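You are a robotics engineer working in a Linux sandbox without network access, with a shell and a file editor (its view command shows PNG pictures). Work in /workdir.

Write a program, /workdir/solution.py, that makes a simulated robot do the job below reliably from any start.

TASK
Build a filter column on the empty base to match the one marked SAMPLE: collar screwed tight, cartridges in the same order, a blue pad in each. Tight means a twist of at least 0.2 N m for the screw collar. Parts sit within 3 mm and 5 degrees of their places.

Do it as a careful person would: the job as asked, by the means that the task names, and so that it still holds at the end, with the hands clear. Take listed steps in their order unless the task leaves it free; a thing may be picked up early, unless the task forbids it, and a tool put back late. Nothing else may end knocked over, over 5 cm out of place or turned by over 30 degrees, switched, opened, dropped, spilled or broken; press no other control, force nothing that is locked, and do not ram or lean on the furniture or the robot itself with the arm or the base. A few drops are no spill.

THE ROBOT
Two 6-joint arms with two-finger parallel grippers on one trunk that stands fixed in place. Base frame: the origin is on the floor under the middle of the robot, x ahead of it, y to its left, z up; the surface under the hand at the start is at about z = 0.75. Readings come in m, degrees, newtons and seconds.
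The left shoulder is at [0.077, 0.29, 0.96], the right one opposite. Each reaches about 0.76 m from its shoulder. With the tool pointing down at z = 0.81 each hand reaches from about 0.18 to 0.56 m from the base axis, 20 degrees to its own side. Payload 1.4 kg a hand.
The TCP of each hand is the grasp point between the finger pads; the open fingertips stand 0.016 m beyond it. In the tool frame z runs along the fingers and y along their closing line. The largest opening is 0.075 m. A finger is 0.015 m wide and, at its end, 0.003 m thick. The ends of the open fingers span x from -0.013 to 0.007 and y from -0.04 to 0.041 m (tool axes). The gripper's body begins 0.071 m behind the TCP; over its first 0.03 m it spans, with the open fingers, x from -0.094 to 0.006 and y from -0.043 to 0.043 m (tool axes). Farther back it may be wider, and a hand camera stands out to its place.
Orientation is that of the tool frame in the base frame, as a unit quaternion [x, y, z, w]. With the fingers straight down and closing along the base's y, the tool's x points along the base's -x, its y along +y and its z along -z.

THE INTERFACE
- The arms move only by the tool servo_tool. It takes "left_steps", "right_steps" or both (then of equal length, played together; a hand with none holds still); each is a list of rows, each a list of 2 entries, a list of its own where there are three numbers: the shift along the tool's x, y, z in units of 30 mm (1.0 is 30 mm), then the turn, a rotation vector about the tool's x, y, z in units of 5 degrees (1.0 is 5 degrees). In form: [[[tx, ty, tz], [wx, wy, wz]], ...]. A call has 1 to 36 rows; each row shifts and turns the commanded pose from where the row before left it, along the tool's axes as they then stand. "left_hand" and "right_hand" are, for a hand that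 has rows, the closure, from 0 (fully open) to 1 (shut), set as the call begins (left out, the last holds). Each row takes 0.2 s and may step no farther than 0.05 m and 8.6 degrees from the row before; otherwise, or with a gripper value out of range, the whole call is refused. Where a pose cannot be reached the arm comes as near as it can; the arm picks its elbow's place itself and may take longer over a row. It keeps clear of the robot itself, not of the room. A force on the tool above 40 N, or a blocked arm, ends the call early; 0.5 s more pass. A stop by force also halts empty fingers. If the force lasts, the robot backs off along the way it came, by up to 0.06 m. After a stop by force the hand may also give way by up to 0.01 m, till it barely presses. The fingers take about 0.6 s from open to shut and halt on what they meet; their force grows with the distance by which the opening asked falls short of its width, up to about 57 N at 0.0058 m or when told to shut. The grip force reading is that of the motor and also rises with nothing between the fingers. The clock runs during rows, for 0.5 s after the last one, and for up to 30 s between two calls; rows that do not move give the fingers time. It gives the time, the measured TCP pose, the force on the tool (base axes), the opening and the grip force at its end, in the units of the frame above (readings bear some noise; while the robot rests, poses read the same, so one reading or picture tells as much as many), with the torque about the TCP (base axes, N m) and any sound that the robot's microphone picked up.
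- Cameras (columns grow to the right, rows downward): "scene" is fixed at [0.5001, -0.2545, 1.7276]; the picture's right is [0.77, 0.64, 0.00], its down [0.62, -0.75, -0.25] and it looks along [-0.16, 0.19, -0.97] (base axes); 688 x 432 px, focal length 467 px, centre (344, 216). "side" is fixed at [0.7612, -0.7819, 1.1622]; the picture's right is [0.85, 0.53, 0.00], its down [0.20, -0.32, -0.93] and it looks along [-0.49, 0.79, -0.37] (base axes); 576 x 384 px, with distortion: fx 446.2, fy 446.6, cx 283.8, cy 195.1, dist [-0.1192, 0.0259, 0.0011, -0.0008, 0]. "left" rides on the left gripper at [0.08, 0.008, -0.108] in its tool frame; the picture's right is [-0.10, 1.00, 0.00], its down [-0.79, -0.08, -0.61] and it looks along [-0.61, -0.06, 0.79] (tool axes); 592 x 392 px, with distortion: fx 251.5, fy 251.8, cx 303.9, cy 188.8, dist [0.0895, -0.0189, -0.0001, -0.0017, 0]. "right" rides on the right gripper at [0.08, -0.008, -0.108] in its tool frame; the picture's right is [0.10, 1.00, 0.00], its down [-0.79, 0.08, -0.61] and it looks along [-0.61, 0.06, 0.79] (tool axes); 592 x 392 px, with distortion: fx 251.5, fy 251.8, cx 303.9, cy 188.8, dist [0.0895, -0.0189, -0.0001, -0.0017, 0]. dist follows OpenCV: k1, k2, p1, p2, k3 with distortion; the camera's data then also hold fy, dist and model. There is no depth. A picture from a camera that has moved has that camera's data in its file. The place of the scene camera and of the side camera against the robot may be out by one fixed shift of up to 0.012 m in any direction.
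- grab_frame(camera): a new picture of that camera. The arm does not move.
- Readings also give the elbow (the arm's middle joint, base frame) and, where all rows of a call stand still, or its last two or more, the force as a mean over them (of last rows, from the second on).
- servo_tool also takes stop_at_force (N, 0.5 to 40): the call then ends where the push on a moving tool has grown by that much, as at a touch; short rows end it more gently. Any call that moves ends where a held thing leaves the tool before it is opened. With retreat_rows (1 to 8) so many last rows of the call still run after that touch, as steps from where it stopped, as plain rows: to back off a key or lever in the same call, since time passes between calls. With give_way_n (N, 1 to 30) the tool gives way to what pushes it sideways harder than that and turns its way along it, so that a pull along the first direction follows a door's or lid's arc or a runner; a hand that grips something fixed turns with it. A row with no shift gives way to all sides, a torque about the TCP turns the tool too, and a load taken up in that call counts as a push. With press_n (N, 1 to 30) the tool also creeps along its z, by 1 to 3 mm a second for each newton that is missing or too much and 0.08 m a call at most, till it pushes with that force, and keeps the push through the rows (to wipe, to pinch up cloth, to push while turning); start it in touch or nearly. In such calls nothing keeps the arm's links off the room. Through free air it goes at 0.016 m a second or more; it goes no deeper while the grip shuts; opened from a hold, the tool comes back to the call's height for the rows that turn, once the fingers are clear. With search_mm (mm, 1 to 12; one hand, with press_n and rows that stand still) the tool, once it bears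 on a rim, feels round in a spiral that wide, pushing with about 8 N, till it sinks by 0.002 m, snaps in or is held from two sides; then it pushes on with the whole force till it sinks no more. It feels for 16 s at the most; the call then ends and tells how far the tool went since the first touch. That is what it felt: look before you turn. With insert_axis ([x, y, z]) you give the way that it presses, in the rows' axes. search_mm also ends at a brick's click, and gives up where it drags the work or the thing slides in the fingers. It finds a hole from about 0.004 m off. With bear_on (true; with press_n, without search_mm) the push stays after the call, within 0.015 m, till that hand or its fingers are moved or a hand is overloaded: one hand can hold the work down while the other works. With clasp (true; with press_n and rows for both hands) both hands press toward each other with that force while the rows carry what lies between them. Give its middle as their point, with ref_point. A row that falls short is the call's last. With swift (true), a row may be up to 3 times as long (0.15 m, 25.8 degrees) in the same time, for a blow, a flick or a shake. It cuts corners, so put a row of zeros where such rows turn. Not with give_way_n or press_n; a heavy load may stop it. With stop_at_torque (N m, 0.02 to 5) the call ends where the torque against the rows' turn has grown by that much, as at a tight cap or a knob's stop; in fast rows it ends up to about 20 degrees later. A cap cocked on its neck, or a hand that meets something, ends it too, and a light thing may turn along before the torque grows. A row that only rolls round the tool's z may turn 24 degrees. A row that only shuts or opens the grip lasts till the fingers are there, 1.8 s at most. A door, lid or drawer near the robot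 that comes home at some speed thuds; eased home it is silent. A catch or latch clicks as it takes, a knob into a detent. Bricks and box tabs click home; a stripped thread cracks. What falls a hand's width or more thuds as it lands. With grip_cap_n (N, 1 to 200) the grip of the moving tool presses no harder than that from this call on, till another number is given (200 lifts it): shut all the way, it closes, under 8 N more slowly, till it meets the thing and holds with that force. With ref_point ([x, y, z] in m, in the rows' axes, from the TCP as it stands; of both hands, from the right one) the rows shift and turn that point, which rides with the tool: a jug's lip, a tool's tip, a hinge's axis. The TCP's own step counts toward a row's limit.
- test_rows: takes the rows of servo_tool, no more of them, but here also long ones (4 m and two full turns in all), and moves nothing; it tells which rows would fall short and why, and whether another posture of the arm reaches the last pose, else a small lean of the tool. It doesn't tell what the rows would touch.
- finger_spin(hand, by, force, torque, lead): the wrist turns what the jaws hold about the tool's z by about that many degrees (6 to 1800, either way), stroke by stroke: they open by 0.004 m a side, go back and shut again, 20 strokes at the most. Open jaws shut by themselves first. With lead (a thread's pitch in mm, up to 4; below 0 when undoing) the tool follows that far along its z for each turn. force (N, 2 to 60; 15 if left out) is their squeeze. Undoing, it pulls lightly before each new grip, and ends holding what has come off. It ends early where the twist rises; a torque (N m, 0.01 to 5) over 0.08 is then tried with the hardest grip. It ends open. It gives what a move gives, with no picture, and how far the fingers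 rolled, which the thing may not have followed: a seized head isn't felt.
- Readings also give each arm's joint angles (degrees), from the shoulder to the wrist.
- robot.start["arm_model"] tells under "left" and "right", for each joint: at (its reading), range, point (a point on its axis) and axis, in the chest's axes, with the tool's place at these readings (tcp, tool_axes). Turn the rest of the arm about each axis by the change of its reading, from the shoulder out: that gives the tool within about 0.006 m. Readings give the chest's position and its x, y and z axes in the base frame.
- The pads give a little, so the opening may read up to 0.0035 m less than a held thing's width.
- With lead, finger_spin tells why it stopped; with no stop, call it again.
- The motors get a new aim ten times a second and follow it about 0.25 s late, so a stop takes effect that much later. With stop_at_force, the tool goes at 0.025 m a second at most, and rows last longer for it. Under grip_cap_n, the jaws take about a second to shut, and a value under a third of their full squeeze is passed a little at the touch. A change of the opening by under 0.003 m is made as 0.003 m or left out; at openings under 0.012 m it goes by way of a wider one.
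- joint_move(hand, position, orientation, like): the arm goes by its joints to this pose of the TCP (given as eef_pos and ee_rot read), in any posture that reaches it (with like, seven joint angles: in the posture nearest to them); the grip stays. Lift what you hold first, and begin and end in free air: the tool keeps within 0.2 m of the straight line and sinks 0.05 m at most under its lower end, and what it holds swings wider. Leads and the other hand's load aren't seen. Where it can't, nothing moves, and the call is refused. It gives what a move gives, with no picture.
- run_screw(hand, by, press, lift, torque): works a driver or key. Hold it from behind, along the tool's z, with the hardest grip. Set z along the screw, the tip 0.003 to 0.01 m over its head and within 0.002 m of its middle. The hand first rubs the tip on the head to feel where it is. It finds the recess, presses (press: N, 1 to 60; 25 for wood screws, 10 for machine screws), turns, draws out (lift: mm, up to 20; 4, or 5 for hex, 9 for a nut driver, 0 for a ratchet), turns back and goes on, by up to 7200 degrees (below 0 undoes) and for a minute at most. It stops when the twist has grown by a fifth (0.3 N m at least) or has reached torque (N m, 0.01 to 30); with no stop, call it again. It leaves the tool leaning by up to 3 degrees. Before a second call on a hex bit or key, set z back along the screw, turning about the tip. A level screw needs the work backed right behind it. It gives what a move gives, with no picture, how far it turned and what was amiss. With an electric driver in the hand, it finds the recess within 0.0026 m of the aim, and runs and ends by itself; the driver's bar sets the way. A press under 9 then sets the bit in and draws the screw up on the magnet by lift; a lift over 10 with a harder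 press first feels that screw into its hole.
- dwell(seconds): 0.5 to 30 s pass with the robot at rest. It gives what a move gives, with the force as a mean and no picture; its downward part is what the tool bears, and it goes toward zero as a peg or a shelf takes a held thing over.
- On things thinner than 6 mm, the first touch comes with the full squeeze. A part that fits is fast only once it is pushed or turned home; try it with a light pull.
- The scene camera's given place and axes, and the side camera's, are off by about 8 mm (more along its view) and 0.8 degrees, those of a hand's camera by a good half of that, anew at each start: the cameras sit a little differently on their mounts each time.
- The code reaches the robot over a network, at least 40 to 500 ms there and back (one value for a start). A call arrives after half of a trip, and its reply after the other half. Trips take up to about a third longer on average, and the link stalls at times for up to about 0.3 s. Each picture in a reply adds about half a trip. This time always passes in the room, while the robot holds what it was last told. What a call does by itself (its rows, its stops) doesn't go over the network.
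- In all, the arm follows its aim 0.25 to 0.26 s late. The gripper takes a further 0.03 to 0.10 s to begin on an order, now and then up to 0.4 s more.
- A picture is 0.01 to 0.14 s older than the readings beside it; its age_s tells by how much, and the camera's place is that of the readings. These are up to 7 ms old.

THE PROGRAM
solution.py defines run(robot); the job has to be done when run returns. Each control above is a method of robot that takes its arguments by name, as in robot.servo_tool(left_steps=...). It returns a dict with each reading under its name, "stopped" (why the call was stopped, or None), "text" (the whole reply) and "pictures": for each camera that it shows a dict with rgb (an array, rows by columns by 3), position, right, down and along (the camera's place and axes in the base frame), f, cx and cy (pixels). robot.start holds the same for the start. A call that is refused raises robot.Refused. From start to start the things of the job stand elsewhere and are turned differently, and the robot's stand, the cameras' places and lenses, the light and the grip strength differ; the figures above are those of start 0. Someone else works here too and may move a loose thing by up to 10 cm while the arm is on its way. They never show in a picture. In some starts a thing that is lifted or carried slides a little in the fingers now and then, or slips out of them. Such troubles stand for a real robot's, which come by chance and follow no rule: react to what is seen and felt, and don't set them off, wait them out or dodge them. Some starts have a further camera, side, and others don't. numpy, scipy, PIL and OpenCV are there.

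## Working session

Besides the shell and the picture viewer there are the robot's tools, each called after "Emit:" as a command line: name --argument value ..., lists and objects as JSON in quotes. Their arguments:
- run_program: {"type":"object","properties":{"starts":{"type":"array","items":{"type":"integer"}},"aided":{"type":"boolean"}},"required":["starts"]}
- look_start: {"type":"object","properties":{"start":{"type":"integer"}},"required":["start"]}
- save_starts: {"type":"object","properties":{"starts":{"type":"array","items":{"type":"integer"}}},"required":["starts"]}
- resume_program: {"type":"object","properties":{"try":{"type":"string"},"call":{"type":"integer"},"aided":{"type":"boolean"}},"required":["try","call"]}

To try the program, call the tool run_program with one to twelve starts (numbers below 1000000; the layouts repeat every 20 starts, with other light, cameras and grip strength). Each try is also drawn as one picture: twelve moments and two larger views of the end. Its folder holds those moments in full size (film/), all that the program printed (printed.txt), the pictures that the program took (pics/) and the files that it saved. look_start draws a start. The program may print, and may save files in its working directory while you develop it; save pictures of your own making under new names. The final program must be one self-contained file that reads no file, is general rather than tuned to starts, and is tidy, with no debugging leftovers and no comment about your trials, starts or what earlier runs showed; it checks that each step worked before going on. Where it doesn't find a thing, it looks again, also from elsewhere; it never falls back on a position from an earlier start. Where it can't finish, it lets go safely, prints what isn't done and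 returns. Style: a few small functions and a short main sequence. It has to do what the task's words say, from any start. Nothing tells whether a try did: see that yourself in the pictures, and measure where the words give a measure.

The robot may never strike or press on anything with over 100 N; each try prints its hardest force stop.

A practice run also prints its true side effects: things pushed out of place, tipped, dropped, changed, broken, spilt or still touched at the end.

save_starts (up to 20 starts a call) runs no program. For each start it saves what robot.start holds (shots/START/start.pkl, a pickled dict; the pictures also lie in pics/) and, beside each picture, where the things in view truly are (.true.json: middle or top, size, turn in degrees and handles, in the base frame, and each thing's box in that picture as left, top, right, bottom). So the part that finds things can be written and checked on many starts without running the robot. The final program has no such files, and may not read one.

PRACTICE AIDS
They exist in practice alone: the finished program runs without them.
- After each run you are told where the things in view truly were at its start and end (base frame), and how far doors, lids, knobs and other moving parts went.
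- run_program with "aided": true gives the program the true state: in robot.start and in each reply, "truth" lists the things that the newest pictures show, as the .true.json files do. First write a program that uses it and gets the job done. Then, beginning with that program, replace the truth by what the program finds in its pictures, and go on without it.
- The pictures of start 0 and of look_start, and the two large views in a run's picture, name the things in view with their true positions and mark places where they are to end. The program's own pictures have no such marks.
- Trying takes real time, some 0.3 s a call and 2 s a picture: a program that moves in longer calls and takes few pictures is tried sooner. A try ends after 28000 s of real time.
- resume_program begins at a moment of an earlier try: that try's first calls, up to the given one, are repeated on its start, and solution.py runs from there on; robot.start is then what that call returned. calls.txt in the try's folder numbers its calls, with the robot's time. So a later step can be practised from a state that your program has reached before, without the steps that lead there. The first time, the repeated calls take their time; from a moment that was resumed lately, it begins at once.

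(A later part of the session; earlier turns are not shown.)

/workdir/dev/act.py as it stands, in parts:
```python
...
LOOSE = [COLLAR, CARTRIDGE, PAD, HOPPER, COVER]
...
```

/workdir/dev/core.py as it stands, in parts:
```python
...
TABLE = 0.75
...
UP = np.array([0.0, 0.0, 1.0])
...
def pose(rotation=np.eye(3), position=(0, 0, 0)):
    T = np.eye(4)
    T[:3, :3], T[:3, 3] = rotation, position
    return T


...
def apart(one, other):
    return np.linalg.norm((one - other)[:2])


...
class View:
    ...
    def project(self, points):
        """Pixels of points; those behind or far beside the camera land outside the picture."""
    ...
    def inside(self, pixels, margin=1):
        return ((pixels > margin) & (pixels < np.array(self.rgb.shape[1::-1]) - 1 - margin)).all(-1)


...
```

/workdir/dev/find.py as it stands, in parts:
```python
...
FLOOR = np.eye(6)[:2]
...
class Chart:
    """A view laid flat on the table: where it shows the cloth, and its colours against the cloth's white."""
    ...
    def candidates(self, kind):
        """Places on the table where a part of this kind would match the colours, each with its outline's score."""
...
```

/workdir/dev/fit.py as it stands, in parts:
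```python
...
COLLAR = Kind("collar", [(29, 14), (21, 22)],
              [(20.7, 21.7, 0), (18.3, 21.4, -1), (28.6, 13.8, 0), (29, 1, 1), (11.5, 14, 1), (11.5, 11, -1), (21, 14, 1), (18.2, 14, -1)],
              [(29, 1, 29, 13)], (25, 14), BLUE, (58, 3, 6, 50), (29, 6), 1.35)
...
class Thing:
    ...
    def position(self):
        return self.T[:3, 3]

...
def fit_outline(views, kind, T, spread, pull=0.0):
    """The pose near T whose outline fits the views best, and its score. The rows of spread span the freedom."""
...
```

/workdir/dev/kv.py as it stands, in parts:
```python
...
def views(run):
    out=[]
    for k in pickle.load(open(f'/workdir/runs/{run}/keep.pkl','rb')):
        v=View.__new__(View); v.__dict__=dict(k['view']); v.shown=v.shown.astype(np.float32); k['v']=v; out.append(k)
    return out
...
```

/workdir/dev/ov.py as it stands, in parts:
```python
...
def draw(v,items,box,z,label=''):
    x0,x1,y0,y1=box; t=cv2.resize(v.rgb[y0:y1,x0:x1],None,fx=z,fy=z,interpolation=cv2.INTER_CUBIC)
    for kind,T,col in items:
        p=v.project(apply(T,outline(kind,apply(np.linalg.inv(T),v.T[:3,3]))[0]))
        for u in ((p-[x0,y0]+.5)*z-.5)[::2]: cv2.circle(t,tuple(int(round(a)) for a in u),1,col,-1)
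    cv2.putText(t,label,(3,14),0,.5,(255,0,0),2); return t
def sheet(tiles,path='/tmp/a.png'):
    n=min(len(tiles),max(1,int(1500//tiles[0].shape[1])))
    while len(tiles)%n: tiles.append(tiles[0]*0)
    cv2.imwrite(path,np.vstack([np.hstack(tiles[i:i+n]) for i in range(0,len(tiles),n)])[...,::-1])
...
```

Emit:
run_program --starts '[240,241,242,243,244,245,246,247,248,249,250,255]'

```text
start 240: the program ran to its end; ended at 1113 s after 586 calls; force stops 0; side effects: none; picture: runs/037_start240/film.png
truly, at the start (base frame, m): column base middle [0.541, -0.086, 0.778], turned 68.0 degrees; quartz cartridge middle [0.351, -0.353, 0.772], turned 175.0 degrees; strainer pad middle [0.42, -0.079, 0.754], turned -40.0 degrees; carbon cartridge middle [0.406, -0.158, 0.772], turned -71.0 degrees; strainer pad middle [0.397, 0.012, 0.754], turned -170.0 degrees; porcelain cartridge middle [0.5, -0.211, 0.772], turned 151.0 degrees; strainer pad middle [0.362, 0.249, 0.754], turned -1.0 degrees; granite cartridge middle [0.38, -0.257, 0.772], turned 110.0 degrees; strainer pad middle [0.391, 0.125, 0.754], turned 50.0 degrees; filling hopper middle [0.316, 0.109, 0.769], turned -104.0 degrees; dust cover middle [0.437, -0.379, 0.762], turned 11.0 degrees; screw collar middle [0.322, -0.116, 0.761], turned -96.0 degrees; sample column middle [0.482, 0.254, 0.88], turned -116.0 degrees; porcelain sand sachet middle [0.625, -0.34, 0.758]
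truly, at the end (base frame, m): column base middle [0.541, -0.086, 0.778], turned 67.0 degrees; quartz cartridge middle [0.541, -0.086, 0.832], turned -156.0 degrees; strainer pad middle [0.541, -0.085, 0.912], turned -49.0 degrees; carbon cartridge middle [0.541, -0.086, 0.868], turned -73.0 degrees; strainer pad middle [0.54, -0.086, 0.876], turned 171.0 degrees; porcelain cartridge middle [0.541, -0.086, 0.904], turned 161.0 degrees; strainer pad middle [0.541, -0.086, 0.948], turned -20.0 degrees; granite cartridge middle [0.541, -0.086, 0.94], turned 120.0 degrees; strainer pad middle [0.54, -0.086, 0.84], turned 30.0 degrees; filling hopper middle [0.542, -0.085, 0.973], turned -144.0 degrees; dust cover middle [0.542, -0.085, 0.997], turned 40.0 degrees; screw collar middle [0.541, -0.086, 0.807], turned 69.0 degrees; sample column middle [0.482, 0.254, 0.88], turned -116.0 degrees
truly, parts that move: lamp button slides from 0 (shut) to 3 (open) mm: -0 at the start, -0 to -0 on the way, -0 at the end; lamp head turns from 0 (shut) to 45 (open) degrees: -0 at the start, -0 to -0 on the way, -0 at the end
The column is built.

start 241: the program ran to its end; ended at 1116 s after 655 calls; force stops 0; side effects: none; picture: runs/037_start241/film.png
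truly, at the start (base frame, m): column base middle [0.544, -0.007, 0.778], turned -21.0 degrees; quartz cartridge middle [0.38, -0.208, 0.772], turned 16.0 degrees; strainer pad middle [0.37, 0.269, 0.754], turned 56.0 degrees; carbon cartridge middle [0.45, -0.134, 0.772], turned 141.0 degrees; strainer pad middle [0.363, 0.189, 0.754], turned 164.0 degrees; porcelain cartridge middle [0.467, -0.232, 0.772], turned 120.0 degrees; strainer pad middle [0.602, 0.127, 0.754], turned -16.0 degrees; granite cartridge middle [0.499, -0.325, 0.772], turned 55.0 degrees; strainer pad middle [0.313, 0.114, 0.754], turned 97.0 degrees; filling hopper middle [0.498, 0.152, 0.769], turned -17.0 degrees; dust cover middle [0.358, -0.079, 0.762], turned 7.0 degrees; screw collar middle [0.342, 0.033, 0.761], turned -72.0 degrees; sample column middle [0.468, 0.304, 0.88], turned -89.0 degrees; porcelain sand sachet middle [0.625, -0.29, 0.758]; small bag middle [0.7, -0.167, 0.753], turned -94.0 degrees
truly, at the end (base frame, m): column base middle [0.544, -0.008, 0.778], turned -23.0 degrees; quartz cartridge middle [0.543, -0.009, 0.832], turned 25.0 degrees; strainer pad middle [0.542, -0.01, 0.948], turned 25.0 degrees; carbon cartridge middle [0.543, -0.009, 0.868], turned 151.0 degrees; strainer pad middle [0.542, -0.009, 0.912], turned 134.0 degrees; porcelain cartridge middle [0.543, -0.009, 0.904], turned 140.0 degrees; strainer pad middle [0.542, -0.008, 0.84], turned -57.0 degrees; granite cartridge middle [0.543, -0.009, 0.94], turned 86.0 degrees; strainer pad middle [0.542, -0.009, 0.876], turned 65.0 degrees; filling hopper middle [0.543, -0.009, 0.973], turned -30.0 degrees; dust cover middle [0.543, -0.009, 0.997], turned -13.0 degrees; screw collar middle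 [0.544, -0.008, 0.807], turned 91.0 degrees; sample column middle [0.468, 0.304, 0.88], turned -89.0 degrees; foam disc middle [0.633, -0.564, 0.767], turned 83.0 degrees; quartz sand sachet middle [0.641, -0.501, 0.759]; filter tube middle [0.648, -0.566, 0.769], turned 83.0 degrees
truly, parts that move: lamp button slides from 0 (shut) to 3 (open) mm: -0 at the start, -0 to -0 on the way, -0 at the end; lamp head turns from 0 (shut) to 45 (open) degrees: -0 at the start, -0 to -0 on the way, -0 at the end
Mishap: the right arm was stopped: stopped in row 6 (right hand): the held thing left the tool; the commanded pose is now the measured one.
The column is built.

start 242: the program ran to its end; ended at 974 s after 611 calls; force stops 0; side effects: none; picture: runs/037_start242/film.png
truly, at the start (base frame, m): column base middle [0.535, -0.132, 0.778], turned 178.0 degrees; quartz cartridge middle [0.377, -0.446, 0.772], turned -68.0 degrees; strainer pad middle [0.369, -0.091, 0.754], turned 136.0 degrees; carbon cartridge middle [0.405, -0.323, 0.772], turned 177.0 degrees; strainer pad middle [0.457, 0.248, 0.754], turned -83.0 degrees; porcelain cartridge middle [0.434, -0.219, 0.772], turned 120.0 degrees; strainer pad middle [0.344, 0.108, 0.754], turned -118.0 degrees; granite cartridge middle [0.458, -0.412, 0.772], turned 170.0 degrees; strainer pad middle [0.349, 0.181, 0.754], turned 101.0 degrees; filling hopper middle [0.406, 0.017, 0.769], turned 76.0 degrees; dust cover middle [0.346, -0.177, 0.762], turned -87.0 degrees; screw collar middle [0.325, -0.005, 0.761], turned -1.0 degrees; sample column middle [0.489, 0.148, 0.88], turned -91.0 degrees; porcelain sand sachet middle [0.625, -0.39, 0.758]; small bag middle [0.7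, -0.267, 0.753], turned -94.0 degrees
truly, at the end (base frame, m): column base middle [0.535, -0.133, 0.778], turned 177.0 degrees; quartz cartridge middle [0.534, -0.133, 0.832], turned -28.0 degrees; strainer pad middle [0.535, -0.132, 0.876], turned 110.0 degrees; carbon cartridge middle [0.535, -0.133, 0.868], turned -159.0 degrees; strainer pad middle [0.534, -0.132, 0.84], turned -95.0 degrees; porcelain cartridge middle [0.535, -0.133, 0.904], turned 129.0 degrees; strainer pad middle [0.536, -0.134, 0.912], turned -153.0 degrees; granite cartridge middle [0.536, -0.133, 0.94], turned -161.0 degrees; strainer pad middle [0.535, -0.134, 0.948], turned 63.0 degrees; filling hopper middle [0.536, -0.133, 0.973], turned 55.0 degrees; dust cover middle [0.537, -0.133, 0.997], turned -107.0 degrees; screw collar middle [0.535, -0.133, 0.807], turned 158.0 degrees; sample column middle [0.489, 0.148, 0.88], turned -91.0 degrees; porcelain sand sachet middle [0.625, -0.39, 0.758]
truly, parts that move: lamp button slides from 0 (shut) to 3 (open) mm: -0 at the start, -0 to -0 on the way, -0 at the end; lamp head turns from 0 (shut) to 45 (open) degrees: -0 at the start, -0 to -0 on the way, -0 at the end
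The column is built.

start 243: the program ran to its end; ended at 959 s after 616 calls; force stops 0; side effects: none; picture: runs/037_start243/film.png
truly, at the start (base frame, m): column base middle [0.559, -0.144, 0.778], turned 146.0 degrees; quartz cartridge middle [0.492, -0.408, 0.772], turned 118.0 degrees; strainer pad middle [0.357, 0.081, 0.754], turned 167.0 degrees; carbon cartridge middle [0.497, -0.273, 0.772], turned -48.0 degrees; strainer pad middle [0.351, -0.046, 0.754], turned -105.0 degrees; porcelain cartridge middle [0.374, -0.289, 0.772], turned -84.0 degrees; strainer pad middle [0.417, 0.212, 0.754], turned 157.0 degrees; granite cartridge middle [0.576, -0.267, 0.772], turned 38.0 degrees; strainer pad middle [0.358, 0.231, 0.754], turned 91.0 degrees; filling hopper middle [0.539, -0.005, 0.769], turned -116.0 degrees; dust cover middle [0.391, -0.179, 0.762], turned -28.0 degrees; screw collar middle [0.442, 0.02, 0.761], turned 114.0 degrees; sample column middle [0.514, 0.162, 0.88], turned -87.0 degrees; porcelain sand sachet middle [0.675, -0.39, 0.758]
truly, at the end (base frame, m): column base middle [0.559, -0.144, 0.778], turned 145.0 degrees; quartz cartridge middle [0.558, -0.145, 0.832], turned 144.0 degrees; strainer pad middle [0.558, -0.144, 0.84], turned 136.0 degrees; carbon cartridge middle [0.559, -0.144, 0.868], turned -29.0 degrees; strainer pad middle [0.558, -0.144, 0.876], turned -125.0 degrees; porcelain cartridge middle [0.558, -0.144, 0.904], turned -64.0 degrees; strainer pad middle [0.559, -0.144, 0.948], turned 117.0 degrees; granite cartridge middle [0.558, -0.144, 0.94], turned 59.0 degrees; strainer pad middle [0.559, -0.144, 0.912], turned 80.0 degrees; filling hopper middle [0.559, -0.144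, 0.973], turned -126.0 degrees; dust cover middle [0.558, -0.144, 0.997], turned -28.0 degrees; screw collar middle [0.559, -0.144, 0.807], turned -82.0 degrees
truly, parts that move: lamp button slides from 0 (shut) to 3 (open) mm: -0 at the start, -0 to -0 on the way, -0 at the end
The column is built.

start 244: the program ran to its end; ended at 999 s after 622 calls; force stops 0; side effects: none; picture: runs/037_start244/film.png
truly, at the start (base frame, m): column base middle [0.531, -0.071, 0.778], turned -105.0 degrees; quartz cartridge middle [0.508, -0.358, 0.772], turned -148.0 degrees; strainer pad middle [0.432, 0.309, 0.754], turned -2.0 degrees; carbon cartridge middle [0.345, -0.202, 0.772], turned 108.0 degrees; strainer pad middle [0.448, 0.2, 0.754], turned 120.0 degrees; porcelain cartridge middle [0.476, -0.238, 0.772], turned 154.0 degrees; strainer pad middle [0.393, 0.373, 0.754], turned 161.0 degrees; granite cartridge middle [0.52, 0.038, 0.772], turned -146.0 degrees; strainer pad middle [0.364, 0.135, 0.754], turned -2.0 degrees; filling hopper middle [0.435, 0.111, 0.769], turned -109.0 degrees; dust cover middle [0.412, -0.005, 0.762], turned -117.0 degrees; screw collar middle [0.403, -0.092, 0.761], turned 85.0 degrees; sample column middle [0.542, 0.221, 0.88], turned -88.0 degrees
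truly, at the end (base frame, m): column base middle [0.532, -0.071, 0.778], turned -106.0 degrees; quartz cartridge middle [0.532, -0.071, 0.832], turned -106.0 degrees; strainer pad middle [0.53, -0.071, 0.876], turned -39.0 degrees; carbon cartridge middle [0.531, -0.072, 0.868], turned 119.0 degrees; strainer pad middle [0.532, -0.071, 0.912], turned 89.0 degrees; porcelain cartridge middle [0.531, -0.072, 0.904], turned 174.0 degrees; strainer pad middle [0.532, -0.071, 0.84], turned 111.0 degrees; granite cartridge middle [0.531, -0.072, 0.94], turned -137.0 degrees; strainer pad middle [0.532, -0.073, 0.948], turned 9.0 degrees; filling hopper middle [0.531, -0.072, 0.973], turned -128.0 degrees; dust cover middle [0.531, -0.073, 0.997], turned -127.0 degrees; screw collar middle [0.532, -0.071, 0.807], turned -93.0 degrees; sample column middle [0.542, 0.221, 0.88], turned -88.0 degrees
truly, parts that move: lamp button slides from 0 (shut) to 3 (open) mm: -0 at the start, -0 to -0 on the way, -0 at the end; lamp head turns from 0 (shut) to 45 (open) degrees: -0 at the start, -0 to -0 on the way, -0 at the end
The column is built.

start 245: the program ran to its end; ended at 979 s after 589 calls; force stops 0; side effects: none; picture: runs/037_start245/film.png
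truly, at the start (base frame, m): column base middle [0.484, -0.029, 0.778], turned 66.0 degrees; quartz cartridge middle [0.417, -0.22, 0.772], turned -121.0 degrees; strainer pad middle [0.449, 0.127, 0.754], turned 142.0 degrees; carbon cartridge middle [0.396, -0.15, 0.772], turned 175.0 degrees; strainer pad middle [0.366, 0.13, 0.754], turned 121.0 degrees; porcelain cartridge middle [0.479, -0.326, 0.772], turned 33.0 degrees; strainer pad middle [0.57, 0.104, 0.754], turned -117.0 degrees; granite cartridge middle [0.507, -0.182, 0.772], turned -142.0 degrees; strainer pad middle [0.435, 0.266, 0.754], turned -38.0 degrees; filling hopper middle [0.36, -0.029, 0.769], turned 89.0 degrees; dust cover middle [0.587, -0.224, 0.762], turned 107.0 degrees; screw collar middle [0.366, 0.047, 0.761], turned -86.0 degrees; sample column middle [0.545, 0.205, 0.88], turned -90.0 degrees
truly, at the end (base frame, m): column base middle [0.483, -0.03, 0.778], turned 64.0 degrees; quartz cartridge middle [0.482, -0.031, 0.832], turned -61.0 degrees; strainer pad middle [0.483, -0.031, 0.912], turned 125.0 degrees; carbon cartridge middle [0.483, -0.031, 0.868], turned -175.0 degrees; strainer pad middle [0.483, -0.03, 0.84], turned 102.0 degrees; porcelain cartridge middle [0.483, -0.031, 0.904], turned 63.0 degrees; strainer pad middle [0.482, -0.03, 0.948], turned -177.0 degrees; granite cartridge middle [0.483, -0.031, 0.94], turned -121.0 degrees; strainer pad middle [0.483, -0.03, 0.876], turned -67.0 degrees; filling hopper middle [0.483, -0.031, 0.973], turned 80.0 degrees; dust cover middle [0.484, -0.03, 0.997], turned 127.0 degrees; screw collar middle [0.483, -0.03, 0.807], turned 75.0 degrees; sample column middle [0.545, 0.205, 0.88], turned -90.0 degrees
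truly, parts that move: lamp button slides from 0 (shut) to 3 (open) mm: -0 at the start, -0 to -0 on the way, -0 at the end; lamp head turns from 0 (shut) to 45 (open) degrees: -0 at the start, -0 to -0 on the way, -0 at the end
The column is built.

start 246: the program ran to its end; ended at 1352 s after 760 calls; force stops 0; side effects: none; picture: runs/037_start246/film.png
truly, at the start (base frame, m): column base middle [0.546, -0.052, 0.778], turned -3.0 degrees; quartz cartridge middle [0.379, -0.297, 0.772], turned -65.0 degrees; strainer pad middle [0.376, 0.32, 0.754], turned 32.0 degrees; carbon cartridge middle [0.475, -0.259, 0.772], turned 143.0 degrees; strainer pad middle [0.644, 0.106, 0.754], turned 175.0 degrees; porcelain cartridge middle [0.435, -0.162, 0.772], turned -9.0 degrees; strainer pad middle [0.376, 0.082, 0.754], turned 47.0 degrees; granite cartridge middle [0.527, -0.153, 0.772], turned -20.0 degrees; strainer pad middle [0.459, 0.16, 0.754], turned -15.0 degrees; filling hopper middle [0.559, 0.085, 0.769], turned 24.0 degrees; dust cover middle [0.368, -0.051, 0.762], turned -101.0 degrees; screw collar middle [0.455, 0.061, 0.761], turned -74.0 degrees; sample column middle [0.485, 0.282, 0.88], turned -82.0 degrees; porcelain sand sachet middle [0.675, -0.29, 0.758]; jar lid middle [0.715, -0.368, 0.805], turned -90.0 degrees
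truly, at the end (base frame, m): column base middle [0.546, -0.052, 0.778], turned -2.0 degrees; quartz cartridge middle [0.545, -0.052, 0.832], turned -34.0 degrees; strainer pad middle [0.546, -0.05, 0.876], turned 29.0 degrees; carbon cartridge middle [0.546, -0.052, 0.868], turned 163.0 degrees; strainer pad middle [0.544, -0.051, 0.84], turned 146.0 degrees; porcelain cartridge middle [0.545, -0.052, 0.904], turned 0.0 degrees; strainer pad middle [0.544, -0.051, 0.912], turned 25.0 degrees; granite cartridge middle [0.545, -0.052, 0.94], turned -30.0 degrees; strainer pad middle [0.544, -0.052, 0.948], turned -32.0 degrees; dust cover middle [0.544, -0.053, 0.997], turned -110.0 degrees; screw collar middle [0.546, -0.052, 0.807], turned 88.0 degrees; sample column middle [0.485, 0.282, 0.88], turned -82.0 degrees
truly, parts that move: lamp button slides from 0 (shut) to 3 (open) mm: -0 at the start, -0 to -0 on the way, -0 at the end; lamp head turns from 0 (shut) to 45 (open) degrees: -0 at the start, -0 to -0 on the way, -0 at the end
Mishap: the collar is not where it was.
Mishap: the column cannot be made out.
The column is built.

start 247: the program ran to its end; ended at 1138 s after 663 calls; force stops 0; side effects: none; picture: runs/037_start247/film.png
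truly, at the start (base frame, m): column base middle [0.527, -0.135, 0.778], turned -167.0 degrees; quartz cartridge middle [0.423, -0.24, 0.772], turned -174.0 degrees; strainer pad middle [0.4, 0.001, 0.754], turned 75.0 degrees; carbon cartridge middle [0.365, -0.331, 0.772], turned 15.0 degrees; strainer pad middle [0.645, 0.042, 0.754], turned -161.0 degrees; porcelain cartridge middle [0.507, -0.243, 0.772], turned -173.0 degrees; strainer pad middle [0.38, 0.201, 0.754], turned -139.0 degrees; granite cartridge middle [0.406, -0.442, 0.772], turned -75.0 degrees; strainer pad middle [0.384, 0.118, 0.754], turned -98.0 degrees; filling hopper middle [0.537, 0.001, 0.769], turned -4.0 degrees; dust cover middle [0.458, -0.337, 0.762], turned 22.0 degrees; screw collar middle [0.396, -0.137, 0.761], turned -45.0 degrees; sample column middle [0.545, 0.105, 0.88], turned -90.0 degrees
truly, at the end (base frame, m): column base middle [0.525, -0.138, 0.778], turned -172.0 degrees; quartz cartridge middle [0.524, -0.138, 0.832], turned -164.0 degrees; strainer pad middle [0.523, -0.138, 0.876], turned 55.0 degrees; carbon cartridge middle [0.524, -0.138, 0.868], turned 46.0 degrees; strainer pad middle [0.523, -0.139, 0.948], turned 139.0 degrees; porcelain cartridge middle [0.523, -0.138, 0.904], turned -143.0 degrees; strainer pad middle [0.523, -0.138, 0.912], turned -179.0 degrees; granite cartridge middle [0.524, -0.138, 0.94], turned -36.0 degrees; strainer pad middle [0.523, -0.138, 0.84], turned -125.0 degrees; filling hopper middle [0.524, -0.138, 0.973], turned -35.0 degrees; dust cover middle [0.524, -0.138, 0.997], turned 52.0 degrees; screw collar middle [0.525, -0.138, 0.807], turned 126.0 degrees
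truly, parts that move: lamp button slides from 0 (shut) to 3 (open) mm: -0 at the start, -0 to -0 on the way, -0 at the end; lamp head turns from 0 (shut) to 45 (open) degrees: -0 at the start, -0 to -0 on the way, -0 at the end
Mishap: the right arm has no clear way.
The column is built.

start 248: the program ran to its end; ended at 1029 s after 650 calls; force stops 0; side effects: none; picture: runs/037_start248/film.png
truly, at the start (base frame, m): column base middle [0.575, -0.149, 0.778], turned 90.0 degrees; quartz cartridge middle [0.408, -0.405, 0.772], turned -144.0 degrees; strainer pad middle [0.362, 0.052, 0.754], turned 22.0 degrees; carbon cartridge middle [0.495, -0.381, 0.772], turned 8.0 degrees; strainer pad middle [0.52, -0.059, 0.754], turned -9.0 degrees; porcelain cartridge middle [0.563, -0.337, 0.772], turned 18.0 degrees; strainer pad middle [0.429, 0.03, 0.754], turned 127.0 degrees; granite cartridge middle [0.382, -0.28, 0.772], turned -86.0 degrees; strainer pad middle [0.434, 0.16, 0.754], turned 59.0 degrees; filling hopper middle [0.594, 0.01, 0.769], turned 102.0 degrees; dust cover middle [0.428, -0.181, 0.762], turned -44.0 degrees; screw collar middle [0.424, -0.064, 0.761], turned 133.0 degrees; sample column middle [0.54, 0.195, 0.88], turned -87.0 degrees
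truly, at the end (base frame, m): column base middle [0.573, -0.147, 0.778], turned 91.0 degrees; quartz cartridge middle [0.572, -0.147, 0.832], turned -101.0 degrees; strainer pad middle [0.572, -0.147, 0.84], turned -5.0 degrees; carbon cartridge middle [0.572, -0.147, 0.868], turned 38.0 degrees; strainer pad middle [0.572, -0.147, 0.912], turned -9.0 degrees; porcelain cartridge middle [0.573, -0.147, 0.904], turned 37.0 degrees; strainer pad middle [0.572, -0.148, 0.876], turned 95.0 degrees; granite cartridge middle [0.572, -0.147, 0.94], turned -67.0 degrees; strainer pad middle [0.571, -0.147, 0.948], turned 28.0 degrees; filling hopper middle [0.572, -0.147, 0.973], turned 92.0 degrees; dust cover middle [0.572, -0.147, 0.997], turned -44.0 degrees; screw collar middle [0.573, -0.147, 0.807], turned -53.0 degrees; sample column middle [0.54, 0.195, 0.88], turned -87.0 degrees
truly, parts that move: lamp button slides from 0 (shut) to 3 (open) mm: -0 at the start, -0 to -0 on the way, -0 at the end; lamp head turns from 0 (shut) to 45 (open) degrees: -0 at the start, -0 to -0 on the way, -0 at the end
Mishap: the pad is not where it was.
The column is built.

start 249: the program ran to its end; ended at 1013 s after 543 calls; force stops 0; side effects: none; picture: runs/037_start249/film.png
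truly, at the start (base frame, m): column base middle [0.485, -0.095, 0.778], turned -86.0 degrees; quartz cartridge middle [0.474, -0.336, 0.772], turned -105.0 degrees; strainer pad middle [0.344, 0.097, 0.754], turned -26.0 degrees; carbon cartridge middle [0.38, -0.309, 0.772], turned -68.0 degrees; strainer pad middle [0.345, 0.269, 0.754], turned -5.0 degrees; porcelain cartridge middle [0.484, -0.45, 0.772], turned 15.0 degrees; strainer pad middle [0.452, 0.001, 0.754], turned -7.0 degrees; granite cartridge middle [0.371, -0.186, 0.772], turned -76.0 degrees; strainer pad middle [0.33, 0.215, 0.754], turned -82.0 degrees; filling hopper middle [0.525, 0.054, 0.769], turned -68.0 degrees; dust cover middle [0.482, -0.223, 0.762], turned -42.0 degrees; screw collar middle [0.38, -0.001, 0.761], turned -100.0 degrees; sample column middle [0.487, 0.175, 0.88], turned -76.0 degrees; porcelain sand sachet middle [0.625, -0.39, 0.758]; small bag middle [0.7, -0.267, 0.753], turned -94.0 degrees
truly, at the end (base frame, m): column base middle [0.485, -0.095, 0.778], turned -88.0 degrees; quartz cartridge middle [0.484, -0.096, 0.832], turned -66.0 degrees; strainer pad middle [0.484, -0.096, 0.876], turned -46.0 degrees; carbon cartridge middle [0.484, -0.096, 0.868], turned -38.0 degrees; strainer pad middle [0.484, -0.095, 0.948], turned -34.0 degrees; porcelain cartridge middle [0.484, -0.096, 0.904], turned 65.0 degrees; strainer pad middle [0.483, -0.096, 0.84], turned -43.0 degrees; granite cartridge middle [0.485, -0.095, 0.94], turned -66.0 degrees; strainer pad middle [0.484, -0.096, 0.912], turned -113.0 degrees; filling hopper middle [0.485, -0.095, 0.973], turned -68.0 degrees; dust cover middle [0.486, -0.095, 0.997], turned -22.0 degrees; screw collar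 middle [0.485, -0.095, 0.807], turned 72.0 degrees; sample column middle [0.487, 0.175, 0.88], turned -76.0 degrees; porcelain sand sachet middle [0.625, -0.39, 0.758]
truly, parts that move: lamp button slides from 0 (shut) to 3 (open) mm: -0 at the start, -0 to -0 on the way, -0 at the end; lamp head turns from 0 (shut) to 45 (open) degrees: -0 at the start, -0 to -0 on the way, -0 at the end
The column is built.

start 250: the program ran to its end; ended at 344 s after 104 calls; force stops 0; side effects: none; picture: runs/037_start250/film.png
truly, at the start (base frame, m): column base middle [0.499, -0.016, 0.778], turned -3.0 degrees; quartz cartridge middle [0.463, -0.2, 0.772], turned 178.0 degrees; strainer pad middle [0.369, 0.357, 0.754], turned 46.0 degrees; carbon cartridge middle [0.392, -0.175, 0.772], turned 51.0 degrees; strainer pad middle [0.364, -0.015, 0.754], turned 124.0 degrees; porcelain cartridge middle [0.375, -0.291, 0.772], turned 154.0 degrees; strainer pad middle [0.646, 0.073, 0.754], turned -60.0 degrees; granite cartridge middle [0.47, -0.301, 0.772], turned 29.0 degrees; strainer pad middle [0.446, 0.102, 0.754], turned 4.0 degrees; filling hopper middle [0.517, 0.101, 0.769], turned -88.0 degrees; dust cover middle [0.351, -0.096, 0.762], turned -179.0 degrees; screw collar middle [0.366, 0.089, 0.761], turned 33.0 degrees; sample column middle [0.47, 0.297, 0.88], turned -90.0 degrees; porcelain sand sachet middle [0.675, -0.29, 0.758]; jar lid middle [0.715, -0.368, 0.805], turned -90.0 degrees
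truly, at the end (base frame, m): column base middle [0.499, -0.016, 0.778], turned -3.0 degrees; quartz cartridge middle [0.463, -0.2, 0.772], turned 178.0 degrees; strainer pad middle [0.369, 0.357, 0.754], turned 46.0 degrees; carbon cartridge middle [0.392, -0.175, 0.772], turned 51.0 degrees; strainer pad middle [0.364, -0.015, 0.754], turned 124.0 degrees; porcelain cartridge middle [0.375, -0.291, 0.772], turned 154.0 degrees; strainer pad middle [0.646, 0.073, 0.754], turned -60.0 degrees; granite cartridge middle [0.47, -0.301, 0.772], turned 29.0 degrees; strainer pad middle [0.446, 0.102, 0.754], turned 4.0 degrees; filling hopper middle [0.517, 0.101, 0.769], turned -88.0 degrees; dust cover middle [0.351, -0.096, 0.762], turned -179.0 degrees; screw collar middle [0.389, 0.132, 0.761], turned 35.0 degrees; sample column middle [0.47, 0.297, 0.88], turned -90.0 degrees
truly, parts that move: lamp button slides from 0 (shut) to 3 (open) mm: -0 at the start, -0 to -0 on the way, -0 at the end
Mishap: the collar is not where it was.
Stopped, because no collar was found within reach. Not done: setting the collar, tightening the collar, the green cartridge, its pad, the black cartridge, its pad, the yellow cartridge, its pad, the white cartridge, its pad, the hopper, the cover.

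start 255: the program ran to its end; ended at 924 s after 620 calls; force stops 0; side effects: none; picture: runs/037_start255/film.png
truly, at the start (base frame, m): column base middle [0.639, -0.164, 0.778], turned 76.0 degrees; quartz cartridge middle [0.53, -0.238, 0.772], turned 93.0 degrees; strainer pad middle [0.402, 0.078, 0.754], turned -137.0 degrees; carbon cartridge middle [0.566, -0.309, 0.772], turned 45.0 degrees; strainer pad middle [0.668, -0.026, 0.754], turned 54.0 degrees; porcelain cartridge middle [0.484, -0.46, 0.772], turned -52.0 degrees; strainer pad middle [0.441, 0.201, 0.754], turned 85.0 degrees; granite cartridge middle [0.555, -0.437, 0.772], turned -16.0 degrees; strainer pad middle [0.588, -0.031, 0.754], turned 34.0 degrees; filling hopper middle [0.49, -0.129, 0.769], turned 22.0 degrees; dust cover middle [0.404, -0.304, 0.762], turned -119.0 degrees; screw collar middle [0.442, -0.033, 0.761], turned 26.0 degrees; sample column middle [0.513, 0.099, 0.88], turned -100.0 degrees
truly, at the end (base frame, m): column base middle [0.639, -0.164, 0.778], turned 76.0 degrees; quartz cartridge middle [0.639, -0.164, 0.832], turned 112.0 degrees; strainer pad middle [0.638, -0.163, 0.876], turned -177.0 degrees; carbon cartridge middle [0.639, -0.163, 0.868], turned 56.0 degrees; strainer pad middle [0.638, -0.163, 0.948], turned 53.0 degrees; porcelain cartridge middle [0.639, -0.163, 0.904], turned -19.0 degrees; strainer pad middle [0.639, -0.162, 0.912], turned 50.0 degrees; granite cartridge middle [0.638, -0.163, 0.94], turned 14.0 degrees; strainer pad middle [0.639, -0.163, 0.84], turned 34.0 degrees; filling hopper middle [0.638, -0.163, 0.973], turned 12.0 degrees; dust cover middle [0.637, -0.163, 0.997], turned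 -79.0 degrees; screw collar middle [0.639, -0.164, 0.807], turned -169.0 degrees
truly, parts that move: lamp button slides from 0 (shut) to 3 (open) mm: -0 at the start, -0 to -0 on the way, -0 at the end; lamp head turns from 0 (shut) to 45 (open) degrees: -0 at the start, -0 to -0 on the way, -0 at the end
The column is built.
```

```bash
cd /workdir/runs; grep -vE '   d |band|refind' 037_start250/notes.txt | cut -c1-400 | tail -n +7; for s in 246 247 241; do echo == $s; grep -vE '   d |band|refind' 037_start$s/notes.txt | grep -B7 -A4 TROUBLE | cut -c1-130; done
```

```text
[24] things colu  0.463,0.299 s0.0 dinf; colu  0.495,-0.014 s0.0 dinf; pad  0.440,0.104 s2.5 d0.39; pad  0.641,0.077 s2.3 d0.46; pad  0.362,0.359 s2.8 d0.35; pad  0.361,-0.015 s2.3 d0.32; cove  0.348,-0.096 s2.3 d0.35; hopp  0.512,0.104 s2.6 d0.45; coll  0.362,0.090 s2.2 d0.38; cart white 0.469,-0.298 s1.4 d0.28; cart green 0.462,-0.199 s1.4 d0.30; cart black 0.392,-0.174 s1.3 d0.26; cart yellow 0
[26] sample [array([0.45, 0.13, 0.19], dtype=float32), array([0.44, 0.  , 0.01], dtype=float32), array([ 0.48, -0.29,  0.16], dtype=float32), array([ 0.65, -0.02,  0.01], dtype=float32)] 0.9922654615054043 [0.16 0.22 0.  ]
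[26] fetch collar None [0.36 0.09 0.75] right cost 0.4 yaw 50 pitch 20.0 False 62.5
[30]  confirm collar None True [2.38, 0.99] [-1.29 -0.31  0.  ]
[32]  over 0.03 [-1.62 -1.37  0.  ] [-0.84 -0.79 -2.77]
[32] TROUBLE the collar is not where it was
[96] FAILURE no collar was found within reach
[103]   sync [ 0.06 -0.29  0.12 -0.09  0.03  0.04] None
[104] done 329.6
[104] cpu 46
== 246
[24]  track True [inf inf inf] [0.47 0.29 0.75] 0 1.0727425961550001
[24]  track False [inf inf inf] [ 0.55 -0.03  0.75] 0 0.7380267669647028
[24] things colu  0.472,0.295 s0.0 dinf; colu  0.545,-0.035 s0.0 dinf; pad  0.370,0.090 s3.0 d0.38; pad  0.638,0.127 s2.1 d0.48; h
[26] sample [array([0.44, 0.13, 0.2 ], dtype=float32), array([0.42, 0.02, 0.01], dtype=float32), array([ 0.49, -0.28,  0.17], dtyp
[26] fetch collar None [0.45 0.07 0.75] right cost 0.7 yaw 40 pitch 30.0 False 53.9
[30]  confirm collar None True [2.07, 0.95] [ 0.8  -1.44  0.  ]
[32]  over 0.08 [ 1.14 -3.85  0.  ] [-1.77 -0.56 -3.44]
[32] TROUBLE the collar is not where it was
[60] fetch collar None [0.43 0.04 0.75] right cost 0.8 yaw 50 pitch 30.0 False 159.6
[64]  confirm collar None True [2.08, 0.73] [-0.11  0.2   0.  ]
[66]  over 1.71 [0.66 0.37 0.  ] [-2.08 -2.08 -4.52]
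[72]  at [ 0.35 -0.08 -0.75] [-0.2   0.25 -0.08]
--
[562]   top cartridge 0.58 [-2.48 -0.38  0.  ]
[567]   hold pad 30.2 [ 5.58 -0.39 17.23] 1.91 1.91 [0.   0.   0.04] 0.0 
[567]   top cartridge 0.53 [3.69 2.42 0.  ]
[572]   hold pad 30.2 [ 5.55 -0.39 17.2 ] 1.89 1.89 [-0.   -0.    0.03] 0.0 
[572]   top cartridge 0.57 [-1.62 -0.01  0.  ]
[577]   hold pad 30.2 [ 5.53 -0.39 17.18] 1.94 1.94 [-0.    0.   -0.09] -0.0 
[577]   top cartridge 0.57 [-1.48  0.    0.  ]
[580] TROUBLE the column cannot be made out
[583]  set down [0.37 0.08 0.75] 50
[585]   hold pad 30.2 [ 5.6  -0.39 17.25] 1.94 1.94 [-0.   0.  -0.2] -0.0 
[625] fetch pad None [0.37 0.08 0.75] right cost 1.7 yaw 50 pitch 45.0 False 1110.2
[629]   look True 36 [-0.78  0.03  0.56]
== 247
[305]   hold cartridge 41.0 [11.    0.37 30.32] 1.33 1.33 [-0.   -0.    0.05] 0.0 
[305]   top cartridge 1.78 [ 0.09 -0.11  0.  ]
[321]  insert (0, 0) [-1.17 -0.44 -7.17] depth 7.5 [1.23 0.38] [-0.7, -0.2, 2.5]
[326]  sits cartridge 1.33 -0.04 True False [-0.8   0.23 -0.01] [0.67 0.29]
[326] fetch pad None [0.64 0.04 0.75] right cost 18.1 yaw 50 pitch 50.0 True 547.6
[328]   sync [-0.12 -0.12  0.1  -0.42 -0.03 -0.07] None
[329]  confirm pad None True [2.21] [-1.1 -1.1  0. ]
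[329] TROUBLE the right arm has no clear way
[361] fetch pad None [0.39 0.   0.75] right cost 0.3 yaw 40 pitch 20.0 False 617.1
[365]  confirm pad None True [2.28] [ 1.21 -0.77  0.  ]
[367]  over 2.36 [0.72 1.2  0.  ] [-3.26 -2.43 -2.07]
[378]  at [-0.72 -0.19 -0.42] [-0.74  0.38  0.25]
== 241
[306]   top cartridge 1.36 [ 0.19 -0.14  0.  ]
[320]  insert (0, 0) [ 1.   -0.11 -7.5 ] depth 7.5 [0.94 0.53] [-9.8, -5.6, 0.2]
[325]  sits cartridge 1.08 0.01 True False [ 0.39 -0.17  0.52] [ 0.32 -0.07]
[325] fetch pad None [0.31 0.11 0.75] right cost 1.0 yaw 60 pitch 35.0 False 560.7
[328]  confirm pad None True [1.91] [0.57 0.62 0.  ]
[330]  over 1.89 [0.42 0.7  0.  ] [-1.33 -3.56 -3.32]
[341]  at [ 0.05 -0.71 -0.37] [-0.51  0.18  0.05]
[343] TROUBLE the right arm was stopped: stopped in row 6 (right hand): the held thing left the tool; the commanded pose is now th
[371] fetch pad None [0.31 0.11 0.75] right cost 1.0 yaw 60 pitch 35.0 False 651.5
[374]   sync [-0.09  0.11 -0.37  0.01 -0.1  -0.1 ] None
[375]  confirm pad None True [1.96] [-0.86 -0.7   0.  ]
[377]  over 1.95 [0.65 1.   0.  ] [-0.6  -4.18 -2.4 ]
```

```bash
cd /workdir/dev; cat kv.py ov.py crops.py; python - <<'E'
from kv import *
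import cv2
V=views('037_start250')
print(type(V), len(V))
E
```

```text
import pickle,sys,numpy as np,cv2
from act import *
import core,fit,find,plan,act
def _n(*a): pass
for m in (core,fit,find,plan,act): m.note=_n
def views(run):
    out=[]
    for k in pickle.load(open(f'/workdir/runs/{run}/keep.pkl','rb')):
        v=View.__new__(View); v.__dict__=dict(k['view']); v.shown=v.shown.astype(np.float32); k['v']=v; out.append(k)
    return out
def things(run,which=-1):
    l=[x for x in open(f'/workdir/runs/{run}/notes.txt') if ' things ' in x][which].split(' things ')[1]
    out=[]
    for p in l.split('; '):
        w=p.split(); xy=[x for x in w if ',' in x][0]
        out.append((w[0],np.r_[[float(a) for a in xy.split(',')],TABLE],w))
    return out
"""ov.py RUN calls [zoom] [x0,x1,y0,y1]: held part (red) and column top (green) drawn over views"""
from kv import *
import sys
KS={k.name:k for k in LOOSE}
def draw(v,items,box,z,label=''):
    x0,x1,y0,y1=box; t=cv2.resize(v.rgb[y0:y1,x0:x1],None,fx=z,fy=z,interpolation=cv2.INTER_CUBIC)
    for kind,T,col in items:
        p=v.project(apply(T,outline(kind,apply(np.linalg.inv(T),v.T[:3,3]))[0]))
        for u in ((p-[x0,y0]+.5)*z-.5)[::2]: cv2.circle(t,tuple(int(round(a)) for a in u),1,col,-1)
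    cv2.putText(t,label,(3,14),0,.5,(255,0,0),2); return t
def sheet(tiles,path='/tmp/a.png'):
    n=min(len(tiles),max(1,int(1500//tiles[0].shape[1])))
    while len(tiles)%n: tiles.append(tiles[0]*0)
    cv2.imwrite(path,np.vstack([np.hstack(tiles[i:i+n]) for i in range(0,len(tiles),n)])[...,::-1])
if __name__=='__main__':
    K={k['call']:k for k in views(sys.argv[1])}; z=float(sys.argv[3]) if len(sys.argv)>3 else 3; tiles=[]
    box=list(map(int,sys.argv[4].split(','))) if len(sys.argv)>4 else (240,370,30,230)
    for c in map(int,sys.argv[2].split(',')):
        k=K[min(K,key=lambda x:abs(x-c))]; v=k['v']; items=[]
        if k['held']: items.append((KS[k['held']],v.tool@k['hold'],(255,0,0)))
        if k['level']: kind,h=STACK[k['level']-1]; items.append((kind,pose(position=k['column']+h/1000*UP),(0,255,0)))
        tiles.append(draw(v,items,box,z,str(k['call'])))
    sheet(tiles)
from kv import *
import sys
run=sys.argv[1]; calls=[int(x) for x in sys.argv[2].split(',')]; K={k['call']:k for k in views(run)}; tiles=[]
x0,x1,y0,y1=map(int,sys.argv[3].split(',')) if len(sys.argv)>3 else (220,380,40,220); z=float(sys.argv[4]) if len(sys.argv)>4 else 2
for c in calls:
    k=K[min(K,key=lambda x:abs(x-c))]; t=cv2.resize(k['v'].rgb[y0:y1,x0:x1],None,fx=z,fy=z,interpolation=cv2.INTER_CUBIC); cv2.putText(t,str(k['call']),(3,14),0,.5,(255,0,0),2); tiles.append(t)
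n=max(1,int(1400//tiles[0].shape[1])); n=min(n,len(tiles))
while len(tiles)%n: tiles.append(tiles[0]*0)
cv2.imwrite('/tmp/a.png',np.vstack([np.hstack(tiles[i:i+n]) for i in range(0,len(tiles),n)])[...,::-1])
<class 'list'> 40
```

```bash
cd /workdir/dev; cat > t_250.py <<'E'
from ov import *
V=views('037_start250'); P=np.array([0.385,0.133,TABLE]); tiles=[]
for k in V:
    if not 32<=k['call']<66: continue
    v=k['v']; c=Chart(v)
    cand=[(round(float(s),2),kind.name,t.position[:2].round(3)) for kind in LOOSE for s,t in c.candidates(kind) if apart(t.position,P)<0.03]
    T,s=fit_outline([v],COLLAR,pose(position=P),FLOOR*0.01)
    u=v.project(P[None]+0.01*UP)[0]
    print(k['call'],k['hand'],'d %.2f'%np.linalg.norm(v.T[:3,3]-P),u.round(),'fit %.2f'%s,T[:2,3].round(3),cand)
    if v.inside(u,20):
        x,y=np.clip(u.astype(int),45,np.array(v.rgb.shape[1::-1])-46); tiles.append(draw(v,[],(x-45,x+45,y-45,y+45),3,str(k['call'])))
sheet(tiles)
E
python t_250.py
```

```text
32 right d 0.21 [311. 179.] fit 2.01 [0.383 0.132] [(2.06, 'collar', array([0.383, 0.133])), (-0.02, 'pad', array([0.395, 0.118]))]
41 None d 1.12 [424. 157.] fit 1.63 [0.383 0.132] [(1.58, 'collar', array([0.383, 0.133])), (0.2, 'pad', array([0.382, 0.109])), (1.66, 'hopper', array([0.389, 0.122]))]
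43 right d 0.56 [647. 147.] fit 0.62 [0.389 0.055] []
45 right d 0.55 [394. 216.] fit 0.03 [0.363 0.123] []
47 right d 0.34 [ 682. -145.] fit 0.00 [0.385 0.133] []
49 right d 0.47 [691.  21.] fit 0.00 [0.385 0.133] []
51 right d 0.72 [360. 234.] fit 0.87 [0.382 0.132] [(1.15, 'pad', array([0.393, 0.123]))]
53 right d 0.44 [589. 185.] fit 1.52 [0.383 0.132] [(1.31, 'pad', array([0.39 , 0.122]))]
56 left d 0.40 [188. 153.] fit 1.87 [0.383 0.133] [(0.03, 'pad', array([0.373, 0.118]))]
58 left d 0.50 [259. 166.] fit 1.74 [0.383 0.134] [(1.77, 'collar', array([0.383, 0.132])), (0.49, 'pad', array([0.395, 0.142]))]
60 None d 1.12 [424. 157.] fit 1.63 [0.383 0.132] [(1.59, 'collar', array([0.383, 0.133])), (0.2, 'pad', array([0.382, 0.109])), (1.67, 'hopper', array([0.389, 0.122]))]
62 right d 0.56 [643. 147.] fit 0.59 [0.389 0.056] []
64 right d 0.55 [393. 216.] fit 0.21 [0.363 0.097] []
```

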